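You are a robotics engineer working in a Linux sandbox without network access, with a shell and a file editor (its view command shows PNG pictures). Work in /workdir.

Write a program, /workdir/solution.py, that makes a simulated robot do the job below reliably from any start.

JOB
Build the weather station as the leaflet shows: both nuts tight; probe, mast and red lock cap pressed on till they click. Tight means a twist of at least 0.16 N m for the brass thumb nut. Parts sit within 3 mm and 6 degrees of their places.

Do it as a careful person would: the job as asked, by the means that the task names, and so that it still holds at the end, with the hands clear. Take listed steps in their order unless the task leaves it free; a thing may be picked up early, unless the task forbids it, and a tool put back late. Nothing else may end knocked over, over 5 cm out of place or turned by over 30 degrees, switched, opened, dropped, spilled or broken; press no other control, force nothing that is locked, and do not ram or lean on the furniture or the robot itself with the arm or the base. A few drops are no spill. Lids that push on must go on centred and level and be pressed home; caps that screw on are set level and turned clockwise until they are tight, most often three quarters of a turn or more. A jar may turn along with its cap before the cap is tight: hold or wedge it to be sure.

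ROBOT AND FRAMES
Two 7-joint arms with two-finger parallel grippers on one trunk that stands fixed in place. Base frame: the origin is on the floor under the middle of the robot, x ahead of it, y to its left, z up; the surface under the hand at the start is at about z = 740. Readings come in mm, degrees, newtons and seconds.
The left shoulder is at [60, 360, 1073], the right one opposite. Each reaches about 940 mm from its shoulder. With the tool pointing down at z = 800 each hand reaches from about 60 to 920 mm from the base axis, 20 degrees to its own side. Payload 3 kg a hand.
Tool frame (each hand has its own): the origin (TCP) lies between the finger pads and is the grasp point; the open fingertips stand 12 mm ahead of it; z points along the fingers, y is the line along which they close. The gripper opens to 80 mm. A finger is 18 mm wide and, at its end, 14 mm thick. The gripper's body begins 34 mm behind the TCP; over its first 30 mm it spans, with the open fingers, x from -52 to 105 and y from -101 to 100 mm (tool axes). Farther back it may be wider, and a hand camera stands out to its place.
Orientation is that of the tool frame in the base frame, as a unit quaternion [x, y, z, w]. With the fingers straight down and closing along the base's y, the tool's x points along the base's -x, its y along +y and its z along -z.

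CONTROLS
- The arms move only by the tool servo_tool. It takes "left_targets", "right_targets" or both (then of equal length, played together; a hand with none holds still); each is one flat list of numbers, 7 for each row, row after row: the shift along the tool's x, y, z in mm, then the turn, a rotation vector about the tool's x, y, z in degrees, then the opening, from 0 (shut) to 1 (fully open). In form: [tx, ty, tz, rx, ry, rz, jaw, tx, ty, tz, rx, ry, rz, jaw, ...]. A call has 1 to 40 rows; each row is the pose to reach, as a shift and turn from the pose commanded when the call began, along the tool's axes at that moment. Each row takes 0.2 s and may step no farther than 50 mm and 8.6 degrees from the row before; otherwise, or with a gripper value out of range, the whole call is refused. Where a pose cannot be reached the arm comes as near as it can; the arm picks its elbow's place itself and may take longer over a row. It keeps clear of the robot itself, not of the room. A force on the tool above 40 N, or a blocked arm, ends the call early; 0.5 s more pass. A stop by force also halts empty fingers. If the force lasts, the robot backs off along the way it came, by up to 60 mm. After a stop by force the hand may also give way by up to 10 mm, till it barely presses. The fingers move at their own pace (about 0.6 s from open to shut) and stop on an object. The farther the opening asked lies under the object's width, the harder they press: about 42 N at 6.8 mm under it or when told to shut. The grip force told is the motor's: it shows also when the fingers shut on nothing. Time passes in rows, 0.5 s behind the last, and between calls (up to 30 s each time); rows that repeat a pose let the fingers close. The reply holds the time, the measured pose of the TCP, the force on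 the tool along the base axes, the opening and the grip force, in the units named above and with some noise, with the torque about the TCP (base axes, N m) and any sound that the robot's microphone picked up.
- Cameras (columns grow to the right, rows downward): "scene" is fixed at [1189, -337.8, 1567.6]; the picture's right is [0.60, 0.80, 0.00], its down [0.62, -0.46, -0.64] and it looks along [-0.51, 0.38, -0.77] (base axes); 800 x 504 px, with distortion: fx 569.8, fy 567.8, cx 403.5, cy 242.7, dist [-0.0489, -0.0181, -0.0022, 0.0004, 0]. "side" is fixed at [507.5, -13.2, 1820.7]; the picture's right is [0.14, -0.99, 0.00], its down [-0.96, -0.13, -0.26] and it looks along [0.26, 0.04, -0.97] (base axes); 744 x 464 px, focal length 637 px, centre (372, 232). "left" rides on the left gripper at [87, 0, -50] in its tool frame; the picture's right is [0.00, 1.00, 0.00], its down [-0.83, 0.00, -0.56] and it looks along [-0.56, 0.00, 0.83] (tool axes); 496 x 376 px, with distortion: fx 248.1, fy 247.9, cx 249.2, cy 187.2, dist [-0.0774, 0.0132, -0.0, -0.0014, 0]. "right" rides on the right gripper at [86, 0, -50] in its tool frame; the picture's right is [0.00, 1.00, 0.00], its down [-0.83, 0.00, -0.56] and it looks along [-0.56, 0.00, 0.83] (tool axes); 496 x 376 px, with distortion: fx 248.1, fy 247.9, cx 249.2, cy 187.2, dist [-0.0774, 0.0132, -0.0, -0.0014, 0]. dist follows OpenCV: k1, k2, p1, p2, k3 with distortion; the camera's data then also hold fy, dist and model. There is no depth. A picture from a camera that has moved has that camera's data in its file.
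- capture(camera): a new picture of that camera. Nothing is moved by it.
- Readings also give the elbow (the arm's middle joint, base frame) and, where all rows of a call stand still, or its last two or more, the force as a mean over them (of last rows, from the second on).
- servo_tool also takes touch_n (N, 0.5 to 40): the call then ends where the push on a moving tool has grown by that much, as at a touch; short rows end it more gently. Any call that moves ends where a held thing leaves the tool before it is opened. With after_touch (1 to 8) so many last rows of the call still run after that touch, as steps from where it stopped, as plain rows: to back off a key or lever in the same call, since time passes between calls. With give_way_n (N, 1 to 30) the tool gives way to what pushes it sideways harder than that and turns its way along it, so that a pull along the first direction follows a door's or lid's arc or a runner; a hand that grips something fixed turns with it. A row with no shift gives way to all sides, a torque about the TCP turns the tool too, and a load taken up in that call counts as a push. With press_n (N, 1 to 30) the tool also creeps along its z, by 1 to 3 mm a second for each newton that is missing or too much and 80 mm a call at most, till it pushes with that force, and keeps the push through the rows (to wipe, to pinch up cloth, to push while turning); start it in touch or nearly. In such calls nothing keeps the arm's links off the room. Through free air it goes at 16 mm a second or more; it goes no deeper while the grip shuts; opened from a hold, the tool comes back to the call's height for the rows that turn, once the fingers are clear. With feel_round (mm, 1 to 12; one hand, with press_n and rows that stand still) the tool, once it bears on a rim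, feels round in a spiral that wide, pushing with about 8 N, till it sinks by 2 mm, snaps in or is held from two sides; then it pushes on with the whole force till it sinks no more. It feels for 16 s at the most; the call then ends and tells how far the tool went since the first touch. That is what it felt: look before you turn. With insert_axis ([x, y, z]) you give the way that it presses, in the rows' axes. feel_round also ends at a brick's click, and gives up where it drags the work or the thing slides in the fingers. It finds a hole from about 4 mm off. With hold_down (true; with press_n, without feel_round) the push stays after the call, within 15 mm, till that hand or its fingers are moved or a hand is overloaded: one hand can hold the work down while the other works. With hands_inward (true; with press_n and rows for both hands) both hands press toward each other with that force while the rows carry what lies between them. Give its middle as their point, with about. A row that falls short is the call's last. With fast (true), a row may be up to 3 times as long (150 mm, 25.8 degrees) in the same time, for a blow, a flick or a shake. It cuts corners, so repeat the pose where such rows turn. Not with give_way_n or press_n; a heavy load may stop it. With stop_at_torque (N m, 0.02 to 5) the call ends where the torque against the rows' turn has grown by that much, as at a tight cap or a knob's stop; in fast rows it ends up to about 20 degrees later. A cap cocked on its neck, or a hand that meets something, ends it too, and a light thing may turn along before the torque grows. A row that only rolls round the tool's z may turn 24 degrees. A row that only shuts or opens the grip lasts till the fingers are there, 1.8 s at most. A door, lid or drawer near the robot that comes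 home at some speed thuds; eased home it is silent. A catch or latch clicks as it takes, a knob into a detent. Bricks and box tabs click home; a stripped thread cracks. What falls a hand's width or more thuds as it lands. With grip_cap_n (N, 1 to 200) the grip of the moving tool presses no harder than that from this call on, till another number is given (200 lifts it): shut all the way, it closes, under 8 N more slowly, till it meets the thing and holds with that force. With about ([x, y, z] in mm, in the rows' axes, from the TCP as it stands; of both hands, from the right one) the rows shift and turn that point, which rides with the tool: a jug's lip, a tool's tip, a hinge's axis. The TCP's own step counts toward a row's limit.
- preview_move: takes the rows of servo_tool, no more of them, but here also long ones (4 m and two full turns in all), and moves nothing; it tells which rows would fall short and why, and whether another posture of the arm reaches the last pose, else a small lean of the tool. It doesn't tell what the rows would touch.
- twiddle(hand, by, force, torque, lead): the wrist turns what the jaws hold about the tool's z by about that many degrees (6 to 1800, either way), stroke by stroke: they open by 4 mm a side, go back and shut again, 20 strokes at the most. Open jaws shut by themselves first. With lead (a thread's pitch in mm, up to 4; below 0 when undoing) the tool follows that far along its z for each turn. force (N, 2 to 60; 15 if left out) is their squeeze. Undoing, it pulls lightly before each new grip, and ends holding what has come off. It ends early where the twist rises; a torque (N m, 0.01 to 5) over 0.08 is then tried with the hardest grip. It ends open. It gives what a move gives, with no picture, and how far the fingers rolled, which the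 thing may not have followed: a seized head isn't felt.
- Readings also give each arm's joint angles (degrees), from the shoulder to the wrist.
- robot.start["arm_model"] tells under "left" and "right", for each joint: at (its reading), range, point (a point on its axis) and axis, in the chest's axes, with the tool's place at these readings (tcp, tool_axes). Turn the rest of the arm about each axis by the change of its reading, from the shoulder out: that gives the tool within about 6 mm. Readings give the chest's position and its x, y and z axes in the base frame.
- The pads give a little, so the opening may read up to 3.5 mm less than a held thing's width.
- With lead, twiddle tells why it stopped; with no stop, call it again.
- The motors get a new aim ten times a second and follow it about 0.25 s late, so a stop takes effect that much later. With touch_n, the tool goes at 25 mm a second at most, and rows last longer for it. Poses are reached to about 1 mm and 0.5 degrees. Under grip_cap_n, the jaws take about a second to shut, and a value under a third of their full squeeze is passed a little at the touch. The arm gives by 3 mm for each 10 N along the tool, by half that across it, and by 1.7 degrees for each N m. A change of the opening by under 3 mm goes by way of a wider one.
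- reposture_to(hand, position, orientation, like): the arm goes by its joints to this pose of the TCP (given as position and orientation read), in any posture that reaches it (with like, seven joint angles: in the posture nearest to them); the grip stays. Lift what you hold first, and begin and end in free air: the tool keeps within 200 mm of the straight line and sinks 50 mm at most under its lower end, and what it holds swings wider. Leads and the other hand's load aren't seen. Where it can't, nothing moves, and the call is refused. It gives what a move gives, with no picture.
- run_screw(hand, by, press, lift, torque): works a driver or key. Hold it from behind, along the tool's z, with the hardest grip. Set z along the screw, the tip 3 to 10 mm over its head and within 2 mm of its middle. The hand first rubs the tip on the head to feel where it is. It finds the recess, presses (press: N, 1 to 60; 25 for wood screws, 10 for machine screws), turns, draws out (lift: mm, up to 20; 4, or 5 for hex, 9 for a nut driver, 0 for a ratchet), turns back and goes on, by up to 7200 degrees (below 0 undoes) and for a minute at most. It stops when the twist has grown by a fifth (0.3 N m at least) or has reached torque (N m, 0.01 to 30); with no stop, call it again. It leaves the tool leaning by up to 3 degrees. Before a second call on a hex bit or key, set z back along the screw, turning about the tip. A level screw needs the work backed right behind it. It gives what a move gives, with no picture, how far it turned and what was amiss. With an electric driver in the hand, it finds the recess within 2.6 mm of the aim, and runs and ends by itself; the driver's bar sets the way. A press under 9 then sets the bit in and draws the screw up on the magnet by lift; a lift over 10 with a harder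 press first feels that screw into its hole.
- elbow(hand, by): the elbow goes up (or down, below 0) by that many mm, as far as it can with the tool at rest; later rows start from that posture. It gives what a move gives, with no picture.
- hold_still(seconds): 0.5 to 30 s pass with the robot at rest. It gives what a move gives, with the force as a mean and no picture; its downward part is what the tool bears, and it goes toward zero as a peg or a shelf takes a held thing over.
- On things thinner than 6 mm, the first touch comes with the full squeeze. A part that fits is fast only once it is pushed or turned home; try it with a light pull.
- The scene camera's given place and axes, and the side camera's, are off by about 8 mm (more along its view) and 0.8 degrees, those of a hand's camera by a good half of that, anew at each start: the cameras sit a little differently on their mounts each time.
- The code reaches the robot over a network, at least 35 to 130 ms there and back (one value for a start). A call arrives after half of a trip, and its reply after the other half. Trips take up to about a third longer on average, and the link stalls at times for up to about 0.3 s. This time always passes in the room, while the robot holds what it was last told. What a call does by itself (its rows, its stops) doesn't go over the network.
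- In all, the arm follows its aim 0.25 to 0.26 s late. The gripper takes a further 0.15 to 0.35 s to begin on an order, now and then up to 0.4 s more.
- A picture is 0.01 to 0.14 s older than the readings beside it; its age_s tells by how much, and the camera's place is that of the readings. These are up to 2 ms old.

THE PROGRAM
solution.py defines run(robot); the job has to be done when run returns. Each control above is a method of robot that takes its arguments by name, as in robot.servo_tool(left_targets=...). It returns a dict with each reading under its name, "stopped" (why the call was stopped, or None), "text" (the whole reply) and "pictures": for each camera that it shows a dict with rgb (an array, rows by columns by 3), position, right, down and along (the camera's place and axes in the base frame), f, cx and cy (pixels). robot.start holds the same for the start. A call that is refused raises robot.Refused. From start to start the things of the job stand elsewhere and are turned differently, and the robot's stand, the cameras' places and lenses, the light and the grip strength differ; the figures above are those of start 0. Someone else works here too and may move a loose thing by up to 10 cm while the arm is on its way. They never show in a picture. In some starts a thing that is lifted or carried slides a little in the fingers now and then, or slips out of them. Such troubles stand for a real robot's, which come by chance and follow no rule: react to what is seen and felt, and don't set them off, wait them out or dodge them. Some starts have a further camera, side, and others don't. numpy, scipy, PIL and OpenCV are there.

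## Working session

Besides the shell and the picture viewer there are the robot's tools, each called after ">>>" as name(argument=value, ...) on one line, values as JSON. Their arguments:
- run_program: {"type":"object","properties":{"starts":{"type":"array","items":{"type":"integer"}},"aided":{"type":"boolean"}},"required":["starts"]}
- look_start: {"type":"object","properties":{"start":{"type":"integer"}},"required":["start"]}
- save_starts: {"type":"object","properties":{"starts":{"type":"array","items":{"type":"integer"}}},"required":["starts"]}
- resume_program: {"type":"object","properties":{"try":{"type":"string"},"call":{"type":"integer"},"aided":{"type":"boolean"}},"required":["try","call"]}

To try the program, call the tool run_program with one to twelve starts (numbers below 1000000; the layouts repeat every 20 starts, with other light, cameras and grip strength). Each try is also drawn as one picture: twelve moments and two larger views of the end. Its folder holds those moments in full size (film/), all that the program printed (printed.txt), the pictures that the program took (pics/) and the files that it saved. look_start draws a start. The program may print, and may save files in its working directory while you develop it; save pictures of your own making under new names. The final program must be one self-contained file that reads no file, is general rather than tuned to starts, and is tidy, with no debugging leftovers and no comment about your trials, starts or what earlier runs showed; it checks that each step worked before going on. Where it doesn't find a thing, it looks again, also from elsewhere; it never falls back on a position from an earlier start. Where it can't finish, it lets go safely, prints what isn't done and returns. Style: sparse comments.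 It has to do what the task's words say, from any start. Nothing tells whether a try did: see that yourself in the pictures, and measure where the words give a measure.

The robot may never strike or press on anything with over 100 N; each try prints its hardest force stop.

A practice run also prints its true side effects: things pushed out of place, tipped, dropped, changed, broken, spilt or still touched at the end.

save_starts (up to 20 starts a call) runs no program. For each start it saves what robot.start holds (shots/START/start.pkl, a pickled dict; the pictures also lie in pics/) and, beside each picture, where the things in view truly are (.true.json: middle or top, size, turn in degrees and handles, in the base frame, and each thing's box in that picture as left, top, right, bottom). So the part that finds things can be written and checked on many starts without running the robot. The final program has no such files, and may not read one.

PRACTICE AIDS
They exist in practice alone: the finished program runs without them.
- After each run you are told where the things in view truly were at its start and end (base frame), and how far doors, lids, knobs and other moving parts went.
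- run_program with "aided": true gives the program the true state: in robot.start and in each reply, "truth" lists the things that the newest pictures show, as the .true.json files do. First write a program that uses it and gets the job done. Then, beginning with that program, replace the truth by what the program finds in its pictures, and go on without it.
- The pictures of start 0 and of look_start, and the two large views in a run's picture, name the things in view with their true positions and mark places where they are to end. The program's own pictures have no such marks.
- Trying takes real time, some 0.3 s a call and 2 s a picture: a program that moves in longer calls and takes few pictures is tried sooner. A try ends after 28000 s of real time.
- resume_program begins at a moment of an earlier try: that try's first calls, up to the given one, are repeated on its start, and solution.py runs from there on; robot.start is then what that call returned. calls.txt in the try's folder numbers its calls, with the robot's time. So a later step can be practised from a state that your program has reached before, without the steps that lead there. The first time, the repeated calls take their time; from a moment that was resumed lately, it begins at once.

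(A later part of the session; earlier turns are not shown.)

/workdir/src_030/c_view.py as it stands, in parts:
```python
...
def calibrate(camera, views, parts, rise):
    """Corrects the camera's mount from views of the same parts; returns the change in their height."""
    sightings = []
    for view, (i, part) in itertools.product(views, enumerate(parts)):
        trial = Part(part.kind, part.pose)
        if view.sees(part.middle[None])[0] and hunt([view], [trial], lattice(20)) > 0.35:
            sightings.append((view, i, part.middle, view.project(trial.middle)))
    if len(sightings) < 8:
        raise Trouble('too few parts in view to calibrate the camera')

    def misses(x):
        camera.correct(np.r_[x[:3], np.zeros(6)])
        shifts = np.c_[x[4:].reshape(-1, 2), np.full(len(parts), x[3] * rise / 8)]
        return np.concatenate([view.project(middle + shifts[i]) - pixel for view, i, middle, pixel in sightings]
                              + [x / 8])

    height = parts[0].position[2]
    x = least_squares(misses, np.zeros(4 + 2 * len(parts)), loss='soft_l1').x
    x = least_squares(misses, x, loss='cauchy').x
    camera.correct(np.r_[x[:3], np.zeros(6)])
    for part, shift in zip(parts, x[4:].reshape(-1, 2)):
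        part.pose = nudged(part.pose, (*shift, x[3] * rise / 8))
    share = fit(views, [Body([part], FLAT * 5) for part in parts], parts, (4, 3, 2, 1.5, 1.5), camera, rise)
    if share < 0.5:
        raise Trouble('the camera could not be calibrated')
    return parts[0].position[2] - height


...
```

```bash
cd /workdir; cp src_030/c_view.py src/c_view.py; sed -i 's/    if share < 0.5:/    if share < 0.57:/' src/c_view.py; python3 build.py final; awk 'length>120 {print FILENAME": "FNR": "length}' src/[a-g]*.py; grep -n "say(\|DEV\|pickle\|open(" solution.py; python3 -m pyflakes solution.py 2>&1 | head; cat src/a_geom.py src/b_kit.py
```

```text
2261 lines
src/b_kit.py: 74: 121
src/c_view.py: 445: 123
src/c_view.py: 495: 146
src/c_view.py: 498: 125
src/c_view.py: 506: 270
src/d_arm.py: 140: 132
src/e_plan.py: 64: 121
src/e_plan.py: 208: 140
src/e_plan.py: 218: 129
src/e_plan.py: 219: 124
src/e_plan.py: 227: 121
src/e_plan.py: 260: 123
src/e_plan.py: 269: 207
src/e_plan.py: 281: 122
src/e_plan.py: 295: 121
src/e_plan.py: 317: 136
src/e_plan.py: 321: 123
src/e_plan.py: 338: 124
src/e_plan.py: 344: 125
src/e_plan.py: 356: 126
src/e_plan.py: 366: 127
src/f_job.py: 80: 122
src/f_job.py: 93: 124
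src/f_job.py: 164: 135
src/f_job.py: 181: 175
src/f_job.py: 199: 190
src/g_build.py: 77: 121
src/g_build.py: 86: 123
src/g_build.py: 95: 157
src/g_build.py: 109: 123
src/g_build.py: 121: 166
src/g_build.py: 143: 126
src/g_build.py: 208: 125
src/g_build.py: 224: 167
src/g_build.py: 303: 123
python3.13: No module named pyflakes
"""Builds the weather station: probe, louvre plates, roof, nuts, mast, bearing, hub, cups and cap.

The hand cameras are calibrated on the kit itself, and parts are found by fitting their outlines
to the pictures. Lengths are in mm, angles in degrees, poses are 4x4 matrices.
"""
import collections
import contextlib
import copy
import functools
import itertools

import cv2
import numpy as np
from numpy.linalg import inv, norm
from scipy.optimize import least_squares
from scipy.spatial import ConvexHull, cKDTree
from scipy.spatial.transform import Rotation

UP = np.array([0.0, 0.0, 1.0])


class Trouble(Exception):
    """A step did not work out."""


class Stuck(Exception):
    """There is no point in trying again."""


# ---------------------------------------------------------------- geometry

def frame(shift=(0, 0, 0), turn=(0, 0, 0)):
    pose = np.eye(4)
    pose[:3, :3] = Rotation.from_rotvec(turn, degrees=True).as_matrix()
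    pose[:3, 3] = shift
    return pose


def at(x=0.0, y=0.0, z=0.0, yaw=0.0):
    return frame((x, y, z), (0, 0, yaw))


def tool_pose(position, yaw=0.0, lean=0.0):
    """Fingers down, then leant towards the heading yaw; the camera trails behind."""
    return at(*position, yaw) @ frame(turn=(0, 180 - lean, 0))


def moved(pose, points):
    return points @ pose[:3, :3].T + pose[:3, 3]


def nudged(pose, shift=(0, 0, 0), turn=(0, 0, 0)):
    """The pose shifted, and turned about its own origin, along the base axes."""
    result = frame(pose[:3, 3] + shift, turn)
    result[:3, :3] = result[:3, :3] @ pose[:3, :3]
    return result


def turn_of(pose):
    return Rotation.from_matrix(pose[:3, :3]).as_rotvec(degrees=True)


def yaw_of(pose):
    return np.degrees(np.arctan2(pose[1, 0] - pose[0, 1], pose[0, 0] + pose[1, 1]))


def tilt_of(pose):
    return np.degrees(np.arccos(np.clip(pose[2, 2], -1, 1)))


def wrap(angle, period=360.0):
    return (angle + period / 2) % period - period / 2


def unit(vector):
    return vector / (norm(vector) + 1e-9)


def across(vector, axis):
    return vector - axis * (vector @ axis)


def limited(vector, length):
    return vector * min(1.0, length / (norm(vector) + 1e-9))


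def at_height(pose, height):
    return nudged(pose, (height - pose[2, 3]) * UP)


def levelled(pose):
    return at(*pose[:3, 3], yaw_of(pose))


def apart(a, b):
    """A distance between poses that counts a degree as a millimetre."""
    return norm(a[:3, 3] - b[:3, 3]) + np.degrees(np.arccos(np.clip(((a * b)[:3, :3].sum() - 1) / 2, -1, 1)))


def circle(radius, z, x=0.0, y=0.0):
    n = 4 * int(np.clip(2.5 + radius / 3, 3, 8))
    a = np.arange(n) * 2 * np.pi / n
    radius = radius / (1 - (np.pi / n) ** 2 / 3)
    return np.c_[x + radius * np.cos(a), y + radius * np.sin(a), np.full(n, z)]


def rounded(length, width, radius, z):
    ring = circle(radius, z)
    signs = [(1, 1), (-1, 1), (-1, -1), (1, -1)]
    quarter = len(ring) // 4
    return np.vstack([np.roll(ring, -i * quarter, 0)[:quarter + 1]
                      + [sx * (length / 2 - radius), sy * (width / 2 - radius), 0]
                      for i, (sx, sy) in enumerate(signs)])


def lathe(*profile, x=0.0):
    return np.vstack([circle(radius, z, x) for radius, z in profile])


def box(xs, ys, zs):
    return np.stack(np.meshgrid(xs, ys, zs, indexing='ij'), -1).reshape(-1, 3).astype(float)


def lattice(span, pitch=1.0, heights=(0,)):
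    steps = np.arange(-span, span + pitch / 2, pitch)
    return box(steps, steps, heights)


def along(a, b, pitch=2.5):
    """Samples of the segment from a to b: point, direction and the length each stands for."""
    length = norm(b - a)
    n = int(np.ceil(length / pitch))
    return [[*(a + (b - a) * (i + 0.5) / n), *((b - a) / length), length / n] for i in range(n)]


class Solid:
    """A convex piece, with samples of its edges and its skin."""

    def __init__(self, points, colour=None, drawn=True, rim_coloured=True):
        hull = ConvexHull(points)
        normals = hull.equations[:, :3]
        self.colour = colour
        self.planes = np.unique(hull.equations.round(5), axis=0)
        self.middle = (points.min(0) + points.max(0)) / 2
        self.radius = norm(points - self.middle, axis=1).max()
        self.edges = np.array([
            [*sample, *normals[i], *normals[j]]
            for i, corners in enumerate(hull.simplices) for k, j in enumerate(hull.neighbors[i])
            if drawn and j > i and normals[i] @ normals[j] < 0.9999
            for sample in along(*points[np.delete(corners, k)])]).reshape(-1, 13)
        a, b, c = points[hull.simplices].transpose(1, 0, 2)
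        area = np.cumsum(norm(np.cross(b - a, c - a), axis=1)) / 2
        count = np.arange(int(area[-1] / 9) + 8) + 0.5
        face = np.searchsorted(area, count / len(count) * area[-1])
        u, v = np.sqrt(count * 0.7549 % 1)[:, None], (count * 0.5698 % 1)[:, None]
        self.skin = a[face] * (1 - u) + b[face] * u * (1 - v) + c[face] * u * v
        self.normals = normals[face] * (rim_coloured | (np.abs(normals[face, 2:]) > 0.9))
        self.cloud = np.vstack([self.skin, points[hull.vertices]])

    def gap(self, points):
        return (points @ self.planes[:, :3].T + self.planes[:, 3]).max(1)

    def hides(self, points, eye, margin):
        start = points @ self.planes[:, :3].T + self.planes[:, 3] - margin
        rate = self.planes[:, :3] @ eye + self.planes[:, 3] - margin - start
        rate[np.abs(rate) < 1e-9] = 1e-9
        cut = -start / rate
        return np.where(rate < 0, cut, 0).max(1).clip(0) < np.where(rate > 0, cut, 1).min(1).clip(None, 1)


class Shape:
    """Convex pieces, and the lines that show on them (rims of holes and the like)."""

    def __init__(self, solids, marks=(), creased=False):
        self.solids = solids
        self.cloud = np.vstack([s.cloud for s in solids])
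        self.middle = (self.cloud.min(0) + self.cloud.max(0)) / 2
        self.radius = norm(self.cloud - self.middle, axis=1).max()
        self.middles = np.array([s.middle for s in solids])
        self.radii = np.array([s.radius for s in solids])
        self.edges = np.vstack([s.edges for s in solids])
        self.creases = creased & (np.abs((self.edges[:, 7:10] * self.edges[:, 10:]).sum(1)) < 0.01)
        self.marks = np.array([sample for loop in marks for a, b in zip(loop, np.roll(loop, -1, 0))
                               for sample in along(a, b)]).reshape(-1, 7)

    def outline(self, eye):
        sight = eye - self.edges[:, :3]
        one, other = ((sight * self.edges[:, i:i + 3]).sum(1) > 0 for i in (7, 10))
        return np.vstack([self.edges[(one != other) | (one & self.creases), :7], self.marks])

    def hides(self, points, eye, margin):
        hidden = np.zeros(len(points), bool)
        sight = points - eye
        towards = self.middles - eye
        aside = (towards ** 2).sum(1) - (sight @ towards.T) ** 2 / (sight ** 2).sum(1)[:, None]
        for solid, near in zip(self.solids, (aside < (self.radii + 2) ** 2).T):
            if near.any():
                hidden[near] |= solid.hides(points[near], eye, margin)
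        return hidden

    def gap(self, points):
        least = 30.0
        for solid in self.solids:
            near = points[norm(points - solid.middle, axis=1) < solid.radius + least]
            if len(near):
                least = min(least, solid.gap(near).min())
        return least


# ---------------------------------------------------------------- the kit and the hand

SPAN = 42.0         # rods, either side of the foot's middle
ROD_TOP = 139.0
SOCKET_RADIUS = 17.8
RODS = (-SPAN, SPAN)
THIRDS = (-120, 120, 0)
BOWL = frame((46.5, -6.1, 7), (-90, 0, 0))


def cup_bowl():
    return moved(BOWL, lathe(*[(17.8 * np.cos(a), 17.8 * np.sin(a)) for a in np.radians([0, 18, 36, 54, 72, 86])]))


def hub_socket(angle):
    square = np.array([(1, 1, 0), (-1, 1, 0), (-1, -1, 0), (1, -1, 0)]) * 4.05
    return moved(at(yaw=angle) @ at(SOCKET_RADIUS, 0, 12), square)


def louvre():
    return np.vstack([rounded(129.6, 57.8, 28.8, 0), rounded(129.6, 57.8, 28.8, 7.5), rounded(119, 47, 23.4, 12)])


SHAPES = {
    'foot': Shape(
        [Solid(np.vstack([rounded(149, 84.4, 9.6, z) for z in (0, 14)]), 'green', drawn=False),
         Solid(lathe((7.9, 14), (7.9, 28)))]
        + [Solid(lathe((2.9, 30), (2.9, ROD_TOP - 1), (1.8, ROD_TOP), x=x)) for x in RODS]
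        + [Solid(lathe((6.5, 14), (6.5, 30), x=x), drawn=False) for x in RODS],
        [rounded(148.6, 84.2, 9.4, 14), circle(3.3, 28)]),
    'plate': Shape([Solid(louvre(), 'white')] + [Solid(lathe((7, 12), (7, 17), x=x), drawn=False) for x in RODS],
                   [circle(12.8, z) for z in (0, 12)] + [circle(3.7, z, x) for x in RODS for z in (0, 17)]),
    'roof': Shape([Solid(louvre(), 'teal')],
                  [circle(radius, z, x) for radius, x in ((5.1, 0), (3.6, -SPAN), (3.6, SPAN)) for z in (0, 12)]),
    'nut': Shape([Solid(lathe((11.2, 4.2), (11.2, 13.3)), 'brass'), Solid(lathe((7.4, 0), (7.4, 4.2)), 'brass')],
                 [circle(*ring) for ring in ((11.15, 13.3), (3.85, 13.3), (11.15, 4.2), (7.35, 0), (3.5, 0))]),
    'probe': Shape([Solid(lathe((7.5, 19.6), (7.5, 39.7), (4.9, 44)), 'brass'),
                    Solid(lathe((7.6, 0), (7.6, 19.6)), 'black'),
                    Solid(lathe((1.75, -12), (1.75, 0)))]),
    'mast': Shape([Solid(lathe((8.8, 0), (8.8, 40)), 'steel'),
                   Solid(lathe((3.6, 40), (3.6, 61.7))),
                   Solid(lathe((2.3, 61.7), (2.3, 69), (1.7, 70))),
                   Solid(lathe((4.5, -10), (4.5, 0)))]),
    'bearing': Shape([Solid(lathe((11, 0), (11, 7)), 'seal', rim_coloured=False)],
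                     [circle(radius, 7) for radius in (4, 5.8, 9.34)]),
    'hub': Shape([Solid(lathe((25.7, 0), (25.7, 12)), 'orange')], [circle(4, 12)] + [hub_socket(a) for a in THIRDS]),
    'cup': Shape([Solid(cup_bowl(), 'black'),
                  Solid(box((-5.8, 5.8), (-5.8, 5.8), (0, 14)), 'black'),
                  Solid(box((5.8, 30), (-2.6, 2.6), (4.8, 9.4)), 'black'),
                  Solid(box((-3.65, 3.65), (-3.65, 3.65), (-10, 0)), 'black')],
                 [moved(BOWL, circle(16.1, 0))], creased=True),
    'cap': Shape([Solid(lathe((6.6, 0), (7.45, 0.9), (7.45, 19.6), (5.2, 24)), 'red')]),
}

HOLDERS = {
    'probe': Shape([Solid(lathe((11, -14), (11, 0)), 'wood')]),
    'mast': Shape([Solid(lathe((12.9, -12), (12.9, 0)), 'wood')]),
    'bearing': Shape([Solid(box((-5.5, 5.5), (-16, 16), (-6, 0)), 'wood')]),
    'cup': Shape([Solid(box((-9.1, 9.1), (-9.1, 9.1), (-18, 0)), 'wood')]),
}

HOLDER_HEIGHT = {'probe': 14, 'mast': 12, 'bearing': 6, 'cup': 18}
BOARD = Shape([Solid(box((-420, 420), (-150, 150), (-9, 0)), drawn=False)], [rounded(828, 288, 5, 0)])
BOARD_RIM = Shape(BOARD.solids, [rounded(828, 288, 5, 0), rounded(840, 300, 9, 0), rounded(840, 300, 9, -9)])
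CLICKING = ('probe', 'mast', 'cap')
REVERSIBLE = {'bearing': 7, 'hub': 12}     # either side may be up; their thickness
LOUVRES = ('plate', 'roof')
ROTOR = ('hub', 'cup')
COUNT = {'roof': 1, 'plate': 5, 'foot': 1, 'hub': 1, 'cup': 3, 'cap': 1, 'bearing': 1, 'probe': 1, 'mast': 1, 'nut': 2}
PERIOD = {'foot': 180, 'plate': 180, 'roof': 180, 'hub': 120, 'cup': 360}     # the others are round

# The likeness from which on a part counts as seen; small and dark parts show fewer of their edges.
SURE = dict.fromkeys(COUNT, 0.3) | {'plate': 0.38, 'roof': 0.38, 'hub': 0.36, 'foot': 0.27, 'cup': 0.24, 'bearing': 0.19}

# Each colour is a measure of log(red / green), log(green / blue) and log brightness, taken
# relative to the mat, with the least value that a part of that colour shows.
COLOURS = {
    'white': (lambda a, b, v: v - 2 * np.maximum(b - 0.15, 0) - 2 * np.abs(a - 0.05), -0.9),
    'teal': (lambda a, b, v: -a, 0.3),
    'green': (lambda a, b, v: 4 * np.maximum(0.2 - np.abs(a + 0.2), 0), 0.1),
    'brass': (lambda a, b, v: b - 2 * np.maximum(a - 0.45, 0) + 2 * np.maximum(v - 0.5, 0), 0.25),
    'seal': (lambda a, b, v: a - b, 0.08),
    'red': (lambda a, b, v: a - b, 0.4),
    'orange': (lambda a, b, v: a + b / 2, 0.4),
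    'black': (lambda a, b, v: -v, 0.2),
    'steel': (lambda a, b, v: 2 * np.minimum(a, 0.2) + np.minimum(-v, 0.5) - np.maximum(b - 0.4, 0), -0.6),
    'wood': (lambda a, b, v: a + b, 0.2),
}

FINGER = Shape([Solid(box((-9, 9), (0, 14), (-6, 12)), drawn=False),
                Solid(np.vstack([box((-9, 9), (9, 15.5), (-6,)), box((-10.5, 10.5), (18, 26.5), (-23, -36))]),
                      drawn=False)])
PALM = Shape([Solid(np.vstack([box((-20, 20), (-101, 101), (-34,)), box((-27, 27), (-103, 103), (-67,)),
                               box((-32, 32), (-103, 103), (-105,))]), drawn=False),
              Solid(box((-52, -20), (-17, 17), (-45, -80)), drawn=False),
              Solid(box((72, 105), (-15, 15), (-34, -66)), drawn=False),
              Solid(np.vstack([box((25, 35), (-8, 8), (-78, -92)), box((80, 95), (-8, 8), (-55, -68))]), drawn=False),
              Solid(lathe((50, -100), (55, -260)), drawn=False)])


def finger_poses(tool, opening):
    return [tool @ at(0, opening / 2), tool @ at(0, -opening / 2, 0, 180)]


def hand_parts(tool, opening):
    return [Part('palm', tool, PALM)] + [Part('finger', pose, FINGER) for pose in finger_poses(tool, opening)]


class Part:
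    def __init__(self, kind, pose, shape=None):
        self.kind = kind
        self.pose = pose
        self.shape = shape or SHAPES[kind]

    @property
    def position(self):
        return self.pose[:3, 3]

    @property
    def middle(self):
        return moved(self.pose, self.shape.middle)

    def cloud(self):
        return moved(self.pose, self.shape.cloud)


def shifted(parts, shift):
    return [Part(part.kind, nudged(part.pose, shift), part.shape) for part in parts]


def holder_of(part):
    return Part('holder', levelled(part.pose), HOLDERS[part.kind])


def ground(board, points):
    """The height of the mat or, beside it, of the table under the points."""
    return board[2, 3] - 9 * (np.abs(moved(inv(board), points)[..., :2]) > (421, 151)).any(-1)


def on_table(board, points):
    """Which points lie over the table, short of the leaflet."""
    x, y, _ = moved(inv(board), points).T
    return (np.abs(x) < 560) & (y > -205) & (y < np.where(np.abs(x) < 235, 166, 200))


def clearance(board, part):
    cloud = part.cloud()
    return (cloud[:, 2] - ground(board, cloud)).min()
```

```bash
cd /workdir; cat src/d_arm.py; cat src/z_dev.py
```

```text
# ---------------------------------------------------------------- the arms

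FLANGE, WRIST_OFFSET = 207.0, 88.0
ELBOW_STRAIGHT = 31.0
OPEN_WIDE, OPEN_SLIGHTLY = 16, 7        # beyond the width of a part
ELBOW_ROOM = {'left': 460, 'right': 410}    # how far out the elbows may go, short of the walls


class Linkage:
    """An arm's joints. The servo turns them as little as it can for each step, which is foreseen here."""

    def __init__(self, start, side, tool):
        model, chest = start['arm_model'][side], frame(start['chest position'])
        chest[:3, :3] = np.transpose(start['chest axes'])
        self.side, self.tool = side, tool
        self.zero, self.ranges = np.array(model['at']), np.array(model['range'])
        self.points, self.axes = moved(chest, np.array(model['point'])), np.array(model['axis']) @ chest[:3, :3].T

    def chain(self, angles):
        """The tool's pose, its motion for a degree of each joint, and the joints' places."""
        turns = Rotation.from_rotvec(self.axes * (angles - self.zero)[:, None], degrees=True).as_matrix()
        pose, points, axes = np.eye(4), self.points.copy(), self.axes.copy()
        for i, turn in enumerate(turns):
            points[i], axes[i] = moved(pose, points[i]), pose[:3, :3] @ axes[i]
            pose[:3, :3] = pose[:3, :3] @ turn
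            pose[:3, 3] = points[i] - pose[:3, :3] @ self.points[i]
        tool = pose @ self.tool
        return tool, np.c_[np.radians(np.cross(axes, tool[:3, 3] - points)), axes].T, points

    def towards(self, angles, goal, swivel=0.0):
        """The angles after a short step to the goal, with the elbow swung aside by about swivel."""
        for swing in (swivel / 2, swivel / 2, 0, 0) if swivel else (0, 0):
            angles = np.r_[angles[:3], max(angles[3], ELBOW_STRAIGHT), angles[4:]]
            tool, rates, _ = self.chain(angles)
            left, sizes, right = np.linalg.svd(rates)
            miss = np.r_[(goal - tool)[:3, 3], turn_of(goal @ inv(tool))]
            step = (miss @ left * sizes / (sizes ** 2 + 0.03)) @ right[:6]
            angles = angles + limited(step, 25) + swing * right[6] * np.sign(right[6, 2] - right[6, 0])
        return angles

    def strain(self, angles):
        """Up to 1 is comfortable; at 2 the elbow is about to touch the wall, or a joint its stop."""
        shoulder, _, _, elbow, wrist, _, _ = self.chain(angles)[2]
        aside = abs((elbow - shoulder) @ unit(np.cross(UP, wrist - shoulder)))
        slack = np.abs(self.ranges - self.ranges.mean(1, keepdims=True))[:, 0] - np.abs(angles - self.ranges.mean(1))
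        return max(aside / 80, 2 - (ELBOW_ROOM[self.side] - abs(elbow[1])) / 35, 2 - slack.min() / 12)

    def strains(self, angles, poses):
        return [self.strain(posture) for posture in itertools.accumulate(poses, self.towards, initial=angles)]


class Arm:
    def __init__(self, robot, side):
        self.robot = robot
        self.side = side
        self.sign = 1 if side == 'left' else -1
        self.shoulder = np.array([60.0, 360.0 * self.sign, 1073.0])
        self.clicked = False
        self.rest = tool_pose((590, 340 * self.sign, 1020))
        self.load = None        # the part in the fingers
        self.hold = None        # its pose in the tool frame
        self.width = None       # the opening when it was gripped
        self.read(robot.start)
        self.aim = self.pose
        self.linkage = Linkage(robot.start, side, self.pose)
        self.jaw = min(self.opening, 80.0)
        self.camera = Camera(inv(self.pose) @ camera_pose(robot.start['pictures'][side]))

    def read(self, reply):
        self.pose = frame(reply[self.side + '_position'])
        self.pose[:3, :3] = Rotation.from_quat(reply[self.side + '_orientation']).as_matrix()
        self.force = np.array(reply[self.side + '_ft_force'])
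        self.moment = np.array(reply[self.side + '_moment'])
        self.opening = reply[self.side + '_opening']
        self.angles = np.array(reply[self.side + '_joint angles'])
        self.time = reply['time_s']
        self.stopped = reply['stopped'] or ''
        heard = ' '.join(line for line in reply['text'].splitlines() if line.startswith('heard'))
        self.clicked |= 'snap' in heard or 'click' in heard
        self.reply = reply  # DEV
        if self.load:
            self.load.pose = self.pose @ self.hold

    def call(self, tool, **arguments):
        try:
            self.read(getattr(self.robot, tool)(**arguments))
        except self.robot.Refused as refusal:
            raise Trouble(f'a move of the {self.side} hand was refused: {refusal}') from None

    def check_load(self):
        if self.load and self.opening < max(self.width - max(3, self.width / 8), 0.8):
            kind, self.load = self.load.kind, None
            raise Trouble(f'the {kind} slipped out of the fingers')

    def outward(self, tool):
        """The way from the wrist's centre to the fingers' axis."""
        return unit(across(tool[:3, 3] - self.shoulder - 150 * UP, tool[:3, 2]))

    def wrist(self, tool):
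        return tool[:3, 3] - FLANGE * tool[:3, 2] - WRIST_OFFSET * self.outward(tool)

    def stretch(self, tool):
        return norm(self.wrist(tool) - self.shoulder)

    def twist(self, tool):
        """The clockwise roll of the wrist from the middle of its range."""
        x, y = self.outward(tool) @ tool[:3, :2]
        return wrap(np.degrees(np.arctan2(y, -x)) - 45 * self.sign)

    def reaches(self, tool):
        """Whether the arm gets there in a sound posture; for one, the wrist hardly bends up from the forearm."""
        reach, fingers = self.wrist(tool) - self.shoulder, tool[:3, 2]
        ahead = unit(across(tool[:3, 3] - self.shoulder, UP)) @ fingers
        return (300 < norm(reach) < 718 and ahead < max(0.5, -1.35 * fingers[2]) and abs(self.twist(tool)) < 148
                and reach[1] * self.sign < ELBOW_ROOM[self.side] - 330)

    def manages(self, tool):
        """Whether the joints get there, with the elbow swung as need be; surer than reaches, but slow."""
        linkage = self.linkage
        angles = functools.reduce(linkage.towards, self.line(linkage.tool, tool, 60), linkage.zero)
        return any(linkage.strain(posture) < 1.7 for way in (20, -20) for posture in itertools.accumulate(
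            [way] * 3, lambda posture, swivel: linkage.towards(posture, tool, swivel), initial=angles))

    def drawn_in(self, tool):
        inward = unit(across(self.shoulder - tool[:3, 3], UP))
        return nudged(tool, inward * 1.1 * max(self.stretch(tool) - 714, 0))

    def line(self, start, goal, step=40.0):
        """Poses from start to goal that roll the wrist the way round that its range allows."""
        axis = np.cross(start[:3, 2], goal[:3, 2])
        swing = unit(axis) * np.degrees(np.arctan2(norm(axis), start[:3, 2] @ goal[:3, 2]))
        roll = self.twist(goal) - self.twist(start)
        roll += wrap(yaw_of(inv(nudged(start, turn=swing)) @ goal) - roll)
        shift = goal[:3, 3] - start[:3, 3]
        count = int(max(norm(shift) / step, np.hypot(roll, norm(swing)) / 7.5)) + 1
        return [nudged(start, shift * s, swing * s) @ at(yaw=roll * s) for s in np.arange(1, count + 1) / count]

    def waypoints(self, goal):
        """The poses that a long way leads through; between two slants the hand comes upright, or the wrist would wind itself up."""
        one, other = self.aim[:3, 2], goal[:3, 2]
        if max(-one[2], -other[2]) > 0.92 or one @ other > 0.82:
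            return [self.aim, goal]
        middle = tool_pose((self.aim[:3, 3] + goal[:3, 3]) / 2)
        return [self.aim, middle @ at(yaw=(self.twist(self.aim) + self.twist(goal)) / 2 - self.twist(middle)), goal]

    def follow(self, poses, jaw=None, **options):
        """Plays the poses as rows; False if the hand was stopped on the way, or fell short."""
        self.jaw = self.jaw if jaw is None else jaw
        while poses:
            rows = []
            for pose in poses[:40]:
                relative = inv(self.aim) @ pose
                if norm(turn_of(relative)) > 130:
                    break
                rows.append([*relative[:3, 3], *turn_of(relative), self.jaw / 80])
            played, poses = [self.aim] + poses[:len(rows)], poses[len(rows):]
            self.call('servo_tool', **{self.side + '_targets': np.ravel(rows).tolist()}, **options)
            log(self, 'servo', played[-1], len(rows), options)  # DEV
            self.aim = played[-1]
            short = 'press_n' not in options and apart(self.aim, self.pose) > 15
            if "on the row's line" in self.stopped:
                fine = [a @ frame(step[:3, 3] * s, turn_of(step) * s) for a, b in zip(played, played[1:])
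                        for step in [inv(a) @ b] for s in np.linspace(0, 1, int(3 * apart(a, b)) + 2)]
                self.aim = min(fine, key=lambda pose: apart(pose, self.pose))
            elif self.stopped or short or 'press_n' in options:
                self.aim = self.pose
            self.check_load()
            if self.stopped or short:
                return False
        return True

    def reposture(self, goal, like):
        self.call('reposture_to', hand=self.side, like=like.tolist(), position=goal[:3, 3].tolist(),
                  orientation=Rotation.from_matrix(goal[:3, :3]).as_quat().tolist())
        log(self, 'ease', goal, 0, {'like': like.round()})  # DEV
        self.aim = self.pose if self.stopped else goal
        self.check_load()

    def ease(self, poses):
        """Swings the elbow aside, with the hand at rest, if that lessens the strain on the way ahead."""
        postures = [self.linkage.towards(self.angles, self.aim, swivel) for swivel in (0, -22, -11, 11, 22)]
        strains = [max(self.linkage.strains(posture, poses)) for posture in postures]
        if min(strains) > strains[0] - 0.12:
            return False
        self.reposture(self.aim, postures[np.argmin(strains)])
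        return norm(self.angles - postures[0]) > 5 and not self.stopped

    def unwind(self):
        """Gets out of an awkward posture: straight up, and from there back to the one that the arm began in."""
        if self.linkage.strain(self.angles) > 1.5:
            self.move(self.drawn_in(at_height(self.aim, 1080)))
            self.reposture(tool_pose((580, 230 * self.sign, 1080)), self.linkage.zero)

    def cross(self, poses, jaw):
        """Follows a long way in stages, easing the posture in between; False if it does not get through."""
        while poses:
            now, *strains = self.linkage.strains(self.angles, poses)
            if max(strains[:4]) > 1 and self.ease(poses[:4]):
                continue
            allowed = np.clip(max(strains[:4]), 1.15, max(2, now + 0.05))
            count = next((i for i, strain in enumerate(strains) if strain > allowed), len(poses))
            if not count: say('STRAIN', now, np.round(strains, 1), self.angles)  # DEV
            if not count or not self.follow(poses[:count], jaw):
                return False
            poses = poses[count:]
        return True

    def resync(self):
        """Calls that yield to forces move the commanded pose; in free air it lies close to the measured one."""
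        error = inv(self.pose) @ self.aim
        self.aim = self.pose @ frame(limited(error[:3, 3], 1.2), limited(turn_of(error), 0.6))

    def move(self, goal, jaw=None, step=40.0, pause=0, **options):
        return self.follow(self.line(self.aim, goal, step) + [goal] * pause, jaw, **options)

    def shift(self, offset, **options):
        return self.move(nudged(self.aim, offset), **options)

    def approach(self, goal, **options):
        """Moves to a goal nearby, allowing for the error that the servo shows here."""
        self.resync()
        return self.move(nudged(goal, 0.6 * (self.aim - self.pose)[:3, 3]), pause=1, **options)

    def trim(self, goal, within, axes=(1, 1, 1)):
        for _ in range(3):
            miss = (goal[:3, 3] - self.pose[:3, 3]) * axes
            if norm(miss) < within or norm(self.force) > 4:
                break
            self.shift(miss * 0.8, pause=1)

    def settle(self, goal):
        self.approach(goal, step=15)
        self.trim(goal, 0.6, (1, 1, 0))

    def grip(self, jaw):
        self.follow([self.aim] * 3, jaw)

    def let_go(self, spare=OPEN_SLIGHTLY + 1):
        self.load = None
        self.grip(min(self.opening + spare, 80))

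    def slacken(self):
        """Yields sideways, so that nothing springs back against the fingers as they open."""
        push = np.zeros(3)
        for _ in range(6):
            if norm(self.force[:2]) > 2:
                self.shift(limited(0.4 * push, 2.5), pause=2)
                push = across(self.force, UP)

    def resting(self):
        return apart(self.aim, self.rest) < 20

    def feel_in(self, force):
        down = (self.aim[:3, :3].T @ -UP).tolist()
        self.follow([self.aim] * 5, press_n=force, insert_axis=down, feel_round=3)

    def push(self, force):
        if self.shift(-(4 + force / 3) * UP, step=1.5, touch_n=force):
            self.move(self.pose)

    def roll(self, angle, step=24.0, **options):
        """Turns clockwise about the fingers' axis."""
        count = int(abs(angle) / (step - 0.1)) + 1
        return self.follow([self.aim @ at(yaw=angle * (i + 1) / count) for i in range(count)], **options)

    def look(self):
        for _ in range(3):
            reply = self.robot.capture(camera=self.side)
            picture = reply['pictures'][self.side]
            view = View(picture, self.camera, self.pose, self.opening)
            keep(self, view, apart(view.given, camera_pose(picture)), reply)  # DEV
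            if apart(view.given, camera_pose(picture)) < 2.5:
                break
            self.call('hold_still', seconds=0.5)
        return view


# DEVBLOCK
np.set_printoptions(precision=2, suppress=True, linewidth=250)
LOG = []
def out(*a):
    if not BUILDER or not hasattr(BUILDER[0].left.robot, 'capture'): return print(*a)
    if not LOG: LOG.append(open('log.txt', 'w'))
    print(*a, file=LOG[0], flush=True)
def say(*a): out(*[(f'{x:.2f}' if isinstance(x, float) else str(x)).replace('np.float64', '').replace('array', '') for x in a])
def log(arm, tag, goal, n, options):
    r = arm.reply
    extra = [l for l in r['text'].split('\n') if not l.startswith(('left_', 'right_', 'chest', 'time_s', 'left joints', 'right joints'))]
    extra = [e.split(';')[0].replace('the force on the tool changed by as much as was asked', 'TOUCH').replace('stopped in row ', '#').replace('it sank and bears again, or is held from two sides', 'SANK').replace('the %s tool went since the first touch' % arm.side, 'went').replace(' (%s hand)' % arm.side, '') if tag != 'twiddle' else e for e in extra]
    extra = [e for e in extra if not e.startswith("stops so far")]
    extra = [e for e in extra if not e.startswith(('held still', 'the force is'))]
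    o = ' '.join(f'{k[:5]}={v}' for k, v in options.items() if k != 'insert_axis')
    f1 = lambda v: '[' + ' '.join(f'{x:.1f}' for x in v) + ']'
    out(f"  {r['time_s']:.1f} {arm.side[0]} {n} {o} {f1(arm.pose[:3, 3])} e{f1(arm.pose[:3, 3] - goal[:3, 3])} r{norm(turn_of(inv(goal) @ arm.pose)):.1f} F{f1(arm.force)} Mz{arm.moment[2]:.2f} op{arm.opening} el{r[arm.side + '_elbow'][1]:.0f}", 'q' + ','.join(f'{x:.0f}' for x in r.get(arm.side + '_joint angles', [])), *extra)
KEPT = []
def keep(arm, view, drift, reply):
    KEPT.append(1)
    say('  pic', len(KEPT), arm.side, 'drift', drift)
    if BUILDER:
        import pickle
        b = BUILDER[0]
        pickle.dump(dict(truth=reply.get('truth'), side=arm.side, fix=arm.camera.fix, mount=arm.camera.mount, grey=arm.camera.grey, opening=arm.opening, mat=b.mat, board=b.board, back=b.back, given=view.given, built=[(p.kind, p.pose) for p in b.built], loose=[(p.kind, p.pose) for p in b.loose], holders=[([k for k in HOLDERS if HOLDERS[k] is p.shape][0], p.pose) for p in b.holders if p.kind == 'holder'], load=arm.load and (arm.load.kind, arm.hold)), open(f'state{len(KEPT):03d}.pkl', 'wb'))
BUILDER = []
_init = Builder.__init__
def _init2(self, robot):
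    _init(self, robot); BUILDER.append(self)
Builder.__init__ = _init2
```

```bash
cd /workdir; cat src/e_plan.py
```

```text
# ---------------------------------------------------------------- room to move

SIDE = 545.0    # the hands stay within this of the robot's middle, clear of the walls
PAD = 7.0       # the point of the pads that grips lies this far ahead of the TCP
Grip = collections.namedtuple('Grip', 'pose width')

# The pose is the tool's in the part's frame; the fingers open by spare, and may shut by slack, beyond the width.
Grasp = collections.namedtuple('Grasp', 'arm pose width spare slack', defaults=(OPEN_WIDE, 4))

# The part is taken, passed on at the meeting pose if there is one, and let go this high over its place.
Plan = collections.namedtuple('Plan', 'take meeting put place release')

# A part is fitted by its first grip; the others serve to pass it from hand to hand.
LOUVRE_GRIPS = [Grip(at(x, 0, 6 if x else 8), 58) for x in (0, -27, 27)]
GRIPS = {
    'plate': LOUVRE_GRIPS,
    'roof': LOUVRE_GRIPS,
    'nut': [Grip(at(z=8), 22.5), Grip(at(z=7), 22.5)],
    'probe': [Grip(at(z=33.5), 15), Grip(at(z=6), 15)],
    'mast': [Grip(at(z=33), 17.6), Grip(at(z=6), 17.6)],
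    'bearing': [Grip(at(z=4.5), 22)],
    'hub': [Grip(at(z=8), 51.5)],
    'cup': [Grip(at(z=8.5), 12), Grip(frame((46.5, -1.5, 7), (90, 0, 0)), 35.3)],
    'cap': [Grip(at(z=19), 15), Grip(at(z=3), 15)],
}
LEANS = range(-174, 181, 6)
STAND_OFF = 70.0


def way_out(tool):
    """Upwards, as far as the fingers on both sides allow."""
    return unit(across(UP, tool[:3, 1]))


class Room:
    """What the hands must keep clear of: the things, the ground, and the leaflet sloping up behind the kit."""

    def __init__(self, things, board=at(z=-1000), back=np.inf):
        self.cloud = np.vstack([np.zeros((0, 3))] + [thing.cloud() for thing in things])
        self.board = board
        self.back = back

    def near(self, pose, radius):
        return moved(inv(pose), self.cloud[((self.cloud - pose[:3, 3]) ** 2).sum(1) < radius ** 2])

    def over_ground(self, points):
        return points[:, 2] - ground(self.board, points)

    def for_fingers(self, tool, jaw):
        local = self.near(tool, 95)
        local[:, 1] = np.abs(local[:, 1]) - jaw / 2
        lowest = min(self.over_ground(moved(pose, FINGER.cloud)).min() for pose in finger_poses(tool, jaw))
        return min(FINGER.gap(local), lowest)

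    def for_palm(self, arm, tool):
        x, y, z = moved(tool, PALM.cloud[::3]).T
        height, wrist = z - self.board[2, 3], arm.wrist(tool)
        leaflet = np.maximum(self.back + 0.62 * height - x, np.abs(y - self.board[1, 3]) - 235)
        least = min(height.min(), wrist[2] - self.board[2, 3] - 70, SIDE - np.abs(y).max(), leaflet.min())
        if least < -2:
            return least
        return min(least, PALM.gap(self.near(tool, 260)), norm(self.near(at(*wrist), 110), axis=1).min(initial=110) - 70)

    def for_part(self, part, pose):
        return min(part.shape.gap(self.near(pose, part.shape.radius * 2 + 30)),
                   self.over_ground(moved(pose, part.shape.cloud)).min())

    def allows(self, arm, tool, jaw, margin, finger_margin=1.5):
        return self.for_fingers(tool, jaw) >= finger_margin and self.for_palm(arm, tool) >= margin

    def allows_lifting(self, arm, tool, jaw, margin, finger_margin=1.5, out=UP):
        return all(self.allows(arm, nudged(tool, out * min(up, 45) + UP * max(up - 45, 0)), jaw, margin, finger_margin)
                   for up in (0, 12, 28, 50, 80, 115, 150))

    def allows_passing(self, arm, tool, jaw):
        if arm.load and self.for_part(arm.load, tool @ arm.hold) < 12:
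            return False
        return self.allows(arm, tool, jaw, 14, 12)


def effort(arm, tool):
    aside = tool[:3, 2] @ unit(np.cross(UP, tool[:3, 3] - arm.shoulder))
    return ((max(arm.stretch(tool) - 690, 0) / 5) ** 2 + abs(arm.twist(tool) + 30 * arm.sign) / 15
            + (180 - tilt_of(tool)) / 4 + 10 * abs(aside))


def can_work(arm, tool, steepness):
    """Whether the arm can come down on the pose, its fingers sloping down that much and closing about level."""
    return (-tool[2, 2] > steepness and abs(tool[2, 1]) < 0.45
            and arm.reaches(tool) and arm.reaches(nudged(tool, 50 * UP)))


def lifts(tool):
    """Shifts of the tool, upwards but along its own axes, after which the pads still hold what they would have."""
    x, _, z = way_out(tool) @ tool[:3, :3]
    return [(lift, (round(x * lift, 1), 0, round(z * lift, 1))) for lift in (0, 1.5, 3, 4.5, 6) if z * lift > -4.7]


def pinched(points, askew):
    """The middle and width by which the pads get hold of the points, given in the tool's frame, or None.

    Askew, they touch at opposite corners, and turn the part in line as they shut.
    """
    x, y, z = points.T
    held = (np.abs(x) < 9) & (z > -6) & (z < 12)
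    if held.sum() < 15:
        return None
    low, high = y[held].min(), y[held].max()
    for beyond in ((np.abs(x - 10.5) < 1.5) & (np.abs(z - 3) < 9), (np.abs(x + 10.5) < 1.5) & (np.abs(z - 3) < 9),
                   (np.abs(x) < 9) & (np.abs(z - 13.5) < 1.5)):
        if y[beyond].min(initial=0) < low - 0.6 and y[beyond].max(initial=0) > high + 0.6:
            return None     # it would be squeezed out
    one, other = x[held & (y < low + 1)], x[held & (y > high - 1)]
    skew = max(one.min() - other.max(), other.min() - one.max())
    if 3 < high - low < (40 if askew else 64) and (skew > 0.25 * (high - low)) == askew:
        return (low + high) / 2, high - low
    return None


def free_spots(part, grasp, room, yaws=(0,)):
    """Yields poses, the roomiest first, to put the held part down in, lying as it does now."""
    points = moved(room.board, box(range(-400, 401, 25), range(-110, 111, 22), (0,)))
    tall = room.cloud[room.cloud[:, 2] > room.board[2, 3] + 40]
    space, headroom = (cKDTree(cloud[:, :2]).query(points[:, :2])[0] for cloud in (room.cloud, tall))
    space -= part.shape.radius
    worth = np.minimum(space, 40) + np.minimum(headroom, 150) / 2 - norm(points - part.position, axis=1) / 15
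    worth -= np.maximum(norm((points - grasp.arm.shoulder)[:, :2], axis=1) - 720, 0) / 3
    worth[space < 5] = -np.inf
    lying = nudged(part.pose, -np.r_[part.middle[:2], part.cloud()[:, 2].min()])
    while worth.max() > -np.inf:
        point = points[worth.argmax()]
        worth[norm(points - point, axis=1) < 40] = -np.inf
        for yaw in yaws:
            tool = at(*point, yaw) @ lying @ grasp.pose
            if (can_work(grasp.arm, tool, 0.5) and grasp.arm.stretch(tool) < 700
                    and room.allows_lifting(grasp.arm, nudged(tool, 3 * UP), grasp.width + grasp.spare, 5)
                    and grasp.arm.manages(tool)):
                yield at(*point, yaw) @ lying


class Planner:
    """Finds the easiest way to take a part to one of the places; the first is preferred.

    Before and after are the rooms with and without the part; whim varies the choice after a failure.
    """

    def __init__(self, arms, part, places, before, after, whim=0):
        self.arms, self.part, self.places, self.before, self.after = arms, part, places, before, after
        self.grips = GRIPS[part.kind]
        self.yaws = (0, 180) if part.kind in (*LOUVRES, 'cup') else range(-180, 180, 15)
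        chance = np.random.default_rng(whim)
        self.luck = functools.cache(lambda *key: chance.uniform(0, 3 * whim))
        self.grasp = functools.cache(self.grasp)
        self.can_take = functools.cache(self.can_take)
        self.release_height = functools.cache(self.release_height)

    def plan(self):
        margins = (4,) if self.part.kind == 'plate' else (8, 3)
        for method, margin in itertools.product((self.direct, self.handover), margins):
            plan = method(margin)
            if plan:
                return plan
        return None

    def grasp(self, grip, yaw, lean, shift=(0, 0, 0)):
        return self.grips[grip].pose @ tool_pose((0, 0, 0), yaw, lean) @ at(z=-PAD) @ frame(shift)

    def headings(self, arm, pose, grip, lean, steepness):
        """The (cost, yaw) with which the arm gets at the part at that pose."""
        tools = ((yaw, pose @ self.grasp(grip, yaw, lean)) for yaw in self.yaws)
        return [(effort(arm, tool) + 40 * abs(tool[2, 1]) + self.luck(arm, grip, yaw, lean), yaw)
                for yaw, tool in tools if can_work(arm, tool, steepness)]

    def picks(self, arm, grip, lean):
        return [(cost + 2 * lift, yaw, shift) for cost, yaw in self.headings(arm, self.part.pose, grip, lean, 0.62)
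                for lift, shift in lifts(self.part.pose @ self.grasp(grip, yaw, lean))]

    def can_take(self, arm, grip, yaw, lean, shift, margin):
        tool = self.part.pose @ self.grasp(grip, yaw, lean, shift)
        width = self.grips[grip].width
        return (self.after.for_fingers(tool, width) >= 1.5 and self.before.for_fingers(tool, width + 3) >= 0
                and self.before.allows_lifting(arm, tool, width + OPEN_WIDE, max(margin, 5), out=way_out(tool))
                and arm.manages(tool))

    def release_height(self, arm, place, yaw, lean, shift, margin):
        """How far over its place the part has to be let go; only plates may slide down the rest of the way."""
        tool = self.places[place] @ self.grasp(0, yaw, lean, shift)
        for height in range(0, 70, 3) if self.part.kind == 'plate' else (0,):
            if self.after.allows_lifting(arm, nudged(tool, height * UP), self.grips[0].width + OPEN_SLIGHTLY, margin):
                return height if arm.manages(nudged(tool, height * UP)) else None
        return None

    def direct(self, margin):
        options = []
        for arm, lean in itertools.product(self.arms, LEANS):
            picks = self.picks(arm, 0, lean)
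            for place, pose in enumerate(self.places if picks else ()):
                options += [(a + b + 8 * (lean < 0) + 30 * place, arm.side, arm, lean, shift, yaw, place, put_yaw)
                            for b, put_yaw in self.headings(arm, pose, 0, lean, -0.15) for a, yaw, shift in picks
                            if (yaw - put_yaw) % PERIOD.get(self.part.kind, 15) == 0]
        for cost, _, arm, lean, shift, yaw, place, put_yaw in sorted(options):
            if self.can_take(arm, 0, yaw, lean, shift, margin):
                release = self.release_height(arm, place, put_yaw, lean, shift, margin)
                if release is not None:
                    grasp = Grasp(arm, self.grasp(0, yaw, lean, shift), self.grips[0].width)
                    say('direct', arm.side, 'lean', lean, 'lift', norm(shift), 'yaw', yaw, put_yaw, 'release', release, 'cost', cost)  # DEV
                    return Plan(grasp, None, grasp, self.places[place] @ at(yaw=put_yaw - yaw), release)
        return None

    def takes(self, arm, margin):
        """The easiest (cost, grasp) for picking the part up by one of its other grips."""
        options = sorted((cost, grip, yaw, lean, shift) for grip in range(1, len(self.grips)) for lean in LEANS[1::2]
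                         for cost, yaw, shift in self.picks(arm, grip, lean))
        chosen = {}
        for cost, grip, yaw, lean, shift in options:
            if len(chosen) < 16 and (grip, yaw // 60, lean) not in chosen and self.can_take(arm, grip, yaw, lean, shift, margin):
                chosen[grip, yaw // 60, lean] = cost, Grasp(arm, self.grasp(grip, yaw, lean, shift), self.grips[grip].width)
        return chosen.values()

    def puts(self, arm, margin):
        """The (cost, grasp, place, release) for fitting the part, the best for each grasp."""
        period = PERIOD.get(self.part.kind, 15)
        for lean, yaw in itertools.product(LEANS, (yaw for yaw in self.yaws if yaw % 90 == 0)):
            options = sorted((cost + 2 * lift, place, put_yaw, shift) for place, pose in enumerate(self.places)
                             for cost, put_yaw in self.headings(arm, pose, 0, lean, 0.5) if (yaw - put_yaw) % period == 0
                             for lift, shift in lifts(self.grasp(0, yaw, lean)))
            for cost, place, put_yaw, shift in options:
                release = self.release_height(arm, place, put_yaw, lean, shift, margin)
                if release is not None:
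                    grasp = Grasp(arm, self.grasp(0, yaw, lean, shift), self.grips[0].width)
                    yield cost + release / 4, grasp, self.places[place] @ at(yaw=put_yaw - yaw), release
                    break

    def hands_gap(self, take, put):
        if Room([Part(self.part.kind, at())]).for_fingers(put.pose, put.width + 3) < 0:
            return 0.0
        giver = Room(hand_parts(take.pose, take.width + OPEN_WIDE))
        return min(3 * giver.for_fingers(put.pose, put.width + OPEN_WIDE), PALM.gap(giver.near(put.pose, 260)))

    def handover(self, margin, held=None):
        """A plan by way of both hands; held is the grasp that one of them has on the part already."""
        turns = np.array([frame(turn=turn) for turn in Rotation.random(5000, random_state=0).as_rotvec(degrees=True)])

        @functools.cache
        def efforts(arm, pose):
            """Only fingers pointing down or towards the other hand will do; pointing ahead, the forearm may swing."""
            tools = at(670, 0, 880) @ turns @ np.reshape(pose, (4, 4))
            x, y, z = tools[:, :3, 2].T
            costs = np.full(len(turns), np.inf)
            for i in np.flatnonzero((z < 0.1) & (y * arm.sign < 0.1) & (np.abs(x) < 0.25)):
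                if arm.reaches(tools[i]) and abs(arm.twist(tools[i])) < 120:
                    costs[i] = effort(arm, tools[i]) + ((180 - tilt_of(tools[i])) / 20) ** 2
            return costs

        options = []
        for giver, taker in (self.arms, self.arms[::-1]):
            takes = [(0, held)] * (held.arm is giver) if held else self.takes(giver, margin)
            for (b, put, place, release), (a, take) in itertools.product(self.puts(taker, margin) if takes else (), takes):
                gap = self.hands_gap(take, put)
                if gap > 10:
                    costs = efforts(giver, tuple(take.pose.flat)) + efforts(taker, tuple(put.pose.flat))
                    options += [(a + b + costs[i] - gap, Plan(take, turns[i], put, place, release))
                                for i in np.argsort(costs)[:4] if np.isfinite(costs[i])]
        for cost, plan in sorted(options, key=lambda item: item[0])[:40]:
            meeting = self.meeting(plan)
            if meeting is not None:
                say('handover', plan.take.arm.side, 'cost', cost, 'gap', self.hands_gap(plan.take, plan.put), 'at', meeting[:3, 3], (meeting @ plan.take.pose)[:3, 2], (meeting @ plan.put.pose)[:3, 2])  # DEV
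                return plan._replace(meeting=meeting)
        return None

    def meeting(self, plan):
        """The lowest place over the mat where both hands have room for the part, turned as planned."""
        for take, put in ((plan.take, plan.put), (plan.put, plan.take)):
            other = Room(hand_parts(plan.meeting @ take.pose, take.width + OPEN_WIDE))
            for up in range(0, 200, 25):
                tool = nudged(plan.meeting @ put.pose @ at(z=-STAND_OFF), up * UP)
                if min(other.for_fingers(tool, put.width + OPEN_WIDE), PALM.gap(other.near(tool, 260))) < 15:
                    return None
        for height, ahead, aside in itertools.product(range(90, 300, 30), (-60, -95), (-170, 170, -240, 240, -90, 90, 0)):
            pose = nudged(plan.meeting, moved(self.after.board, np.array([aside, ahead, height])))
            tools = [(grasp.arm, pose @ grasp.pose @ at(z=-back))
                     for grasp in (plan.take, plan.put) for back in (0, STAND_OFF)]
            if (all(arm.reaches(tool) and arm.stretch(tool) < 690 for arm, tool in tools)
                    and self.after.for_part(self.part, pose) > 20
                    and all(self.after.allows_lifting(arm, tool, 80, 20, 20) for arm, tool in tools)
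                    and all(arm.manages(tool) for arm, tool in tools)):
                return pose
        return None

    def any_grasps(self):
        """Yields grasps across whatever of the part the fingers can get round, the best first."""
        large, slender, cloud = self.part.kind in LOUVRES, self.part.kind in CLICKING, self.part.cloud()
        centres = moved(self.part.pose, box((0, -20, 20, -36, 36), (0,), (6,)) if large else self.part.shape.middles[:3])
        options = []
        for (i, centre), yaw, lean, bank in itertools.product(enumerate(centres), range(0, 360, 10),
                                                              range(-50, 51, 10), (0, -12, 12)):
            tool = tool_pose(centre, yaw, lean) @ frame(turn=(bank, 0, 0)) @ at(z=-PAD)
            lengthwise = slender * abs(tool[:3, 1] @ self.part.pose[:3, 2])
            cost = abs(bank) + (15 if slender else 3) * i + 40 * lengthwise
            options += [(cost + effort(arm, tool) + self.luck(arm, yaw), arm, tool)
                        for arm in self.arms if lengthwise < 0.6 and can_work(arm, tool, 0.62)]
        options.sort(key=lambda item: item[0])
        has_room = functools.cache(lambda i: self.after.for_palm(options[i][1], nudged(options[i][2], 4 * UP)) > -7)
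        for spare, askew, margin in ((OPEN_WIDE, False, 5), (OPEN_WIDE, True, 5), (OPEN_SLIGHTLY, False, 2)):
            for i, (_, arm, aim) in enumerate(options):
                points = moved(inv(aim), cloud)
                if not (pinched(points, askew) and has_room(i)):
                    continue
                for offset, (_, shift) in itertools.product((0, -4, 4, -8, 8), lifts(aim)[::2]):
                    shift = np.add(shift, (offset, 0, 0))
                    middle, width = pinched(points - shift, askew) or (0, 0)
                    tool = aim @ frame(shift + [0, middle, 0])
                    if (width and arm.reaches(tool) and self.after.for_fingers(tool, width) >= 0.5
                            and self.after.allows_lifting(arm, tool, width + spare, margin, 0.5) and arm.manages(tool)):
                        yield Grasp(arm, inv(self.part.pose) @ tool, width, spare, width - 1 if askew or slender else max(4, width / 3))
                        break

    def aside(self, room, later):
        """A plan that only takes the part to a free spot of the room, turned so that it can be fitted in the later one."""
        onward = Planner(self.arms, self.part, self.places, later, later)
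        for grasp in itertools.islice(self.any_grasps(), 2):
            spots = list(itertools.islice(free_spots(self.part, grasp, room, (0, 60, -60, 120, -120, 180)), 10))
            for spot in spots:
                onward.part = Part(self.part.kind, tidy_pose(Part(self.part.kind, spot)))
                onward.can_take.cache_clear()
                if onward.plan():
                    say('aside', grasp.arm.side, grasp.width, spot[:3, 3])  # DEV
                    return Plan(grasp, None, None, spot, 0)
            if spots:
                say('aside', 'blind', grasp.arm.side, grasp.width, spots[0][:3, 3])  # DEV
                return Plan(grasp, None, None, spots[0], 0)
        return None


def station_grasp(arms, built, room, shift):
    """The easiest grasp, in the foot's frame, for carrying the station by shift: by a bare rod, or by the clamped stack."""
    foot, grips = built[0], []
    levels = [part.position[2] - foot.position[2] for part in built if part.kind in LOUVRES]
    if not levels:
        grips = [(Grip(at(x, 0, ROD_TOP - 29), 6), yaw) for x in RODS for yaw in (90, -90)]
    elif any(part.kind == 'nut' for part in built):
        grips = [(Grip(at(x, 0, level + 5), 58), yaw) for level in levels for x in (0, -10, 10, -20, 20) for yaw in (0, 180)]
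    options = []
    for arm, (grip, yaw), lean in itertools.product(arms, grips, range(-66, 67, 6)):
        pose = grip.pose @ tool_pose((0, 0, 0), yaw, lean) @ at(z=-PAD)
        tools = [foot.pose @ pose, nudged(foot.pose @ pose, shift)]
        if all(can_work(arm, tool, 0.4) and arm.reaches(tool @ at(z=-55)) for tool in tools):
            x, _, z = grip.pose[:3, 3]
            trips = yaw % 180 == 0 and x * shift @ foot.pose[:3, 0] < 0     # the end that hangs low would go first
            cost = sum(effort(arm, tool) for tool in tools) + 3 * abs(x) - z / 4 + 100 * trips
            options.append((cost, tools, Grasp(arm, pose, grip.width, 20)))
    station = Room(built)
    for _, (here, there), grasp in sorted(options, key=lambda item: item[0]):
        if all(space.allows_lifting(grasp.arm, tool, grasp.width + OPEN_WIDE, 4, out=-tool[:3, 2]) and grasp.arm.manages(tool)
               for space, tool in ((station, here), (room, here), (room, (here + there) / 2), (room, there))):
            return grasp
    return None


def can_slide(foot, room, shift):
    """Whether the foot stays on the mat, and comes no closer to anything, if it goes straight by shift."""
    poses = [nudged(foot.pose, shift * s) for s in np.linspace(0, 1, int(norm(shift) / 10) + 2)]
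    gaps = [foot.shape.gap(room.near(pose, 160)) for pose in poses]
    return min(gaps) > min(gaps[0] - 1, 7) and ground(room.board, moved(poses[-1], foot.shape.cloud)).min() == room.board[2, 3]
```

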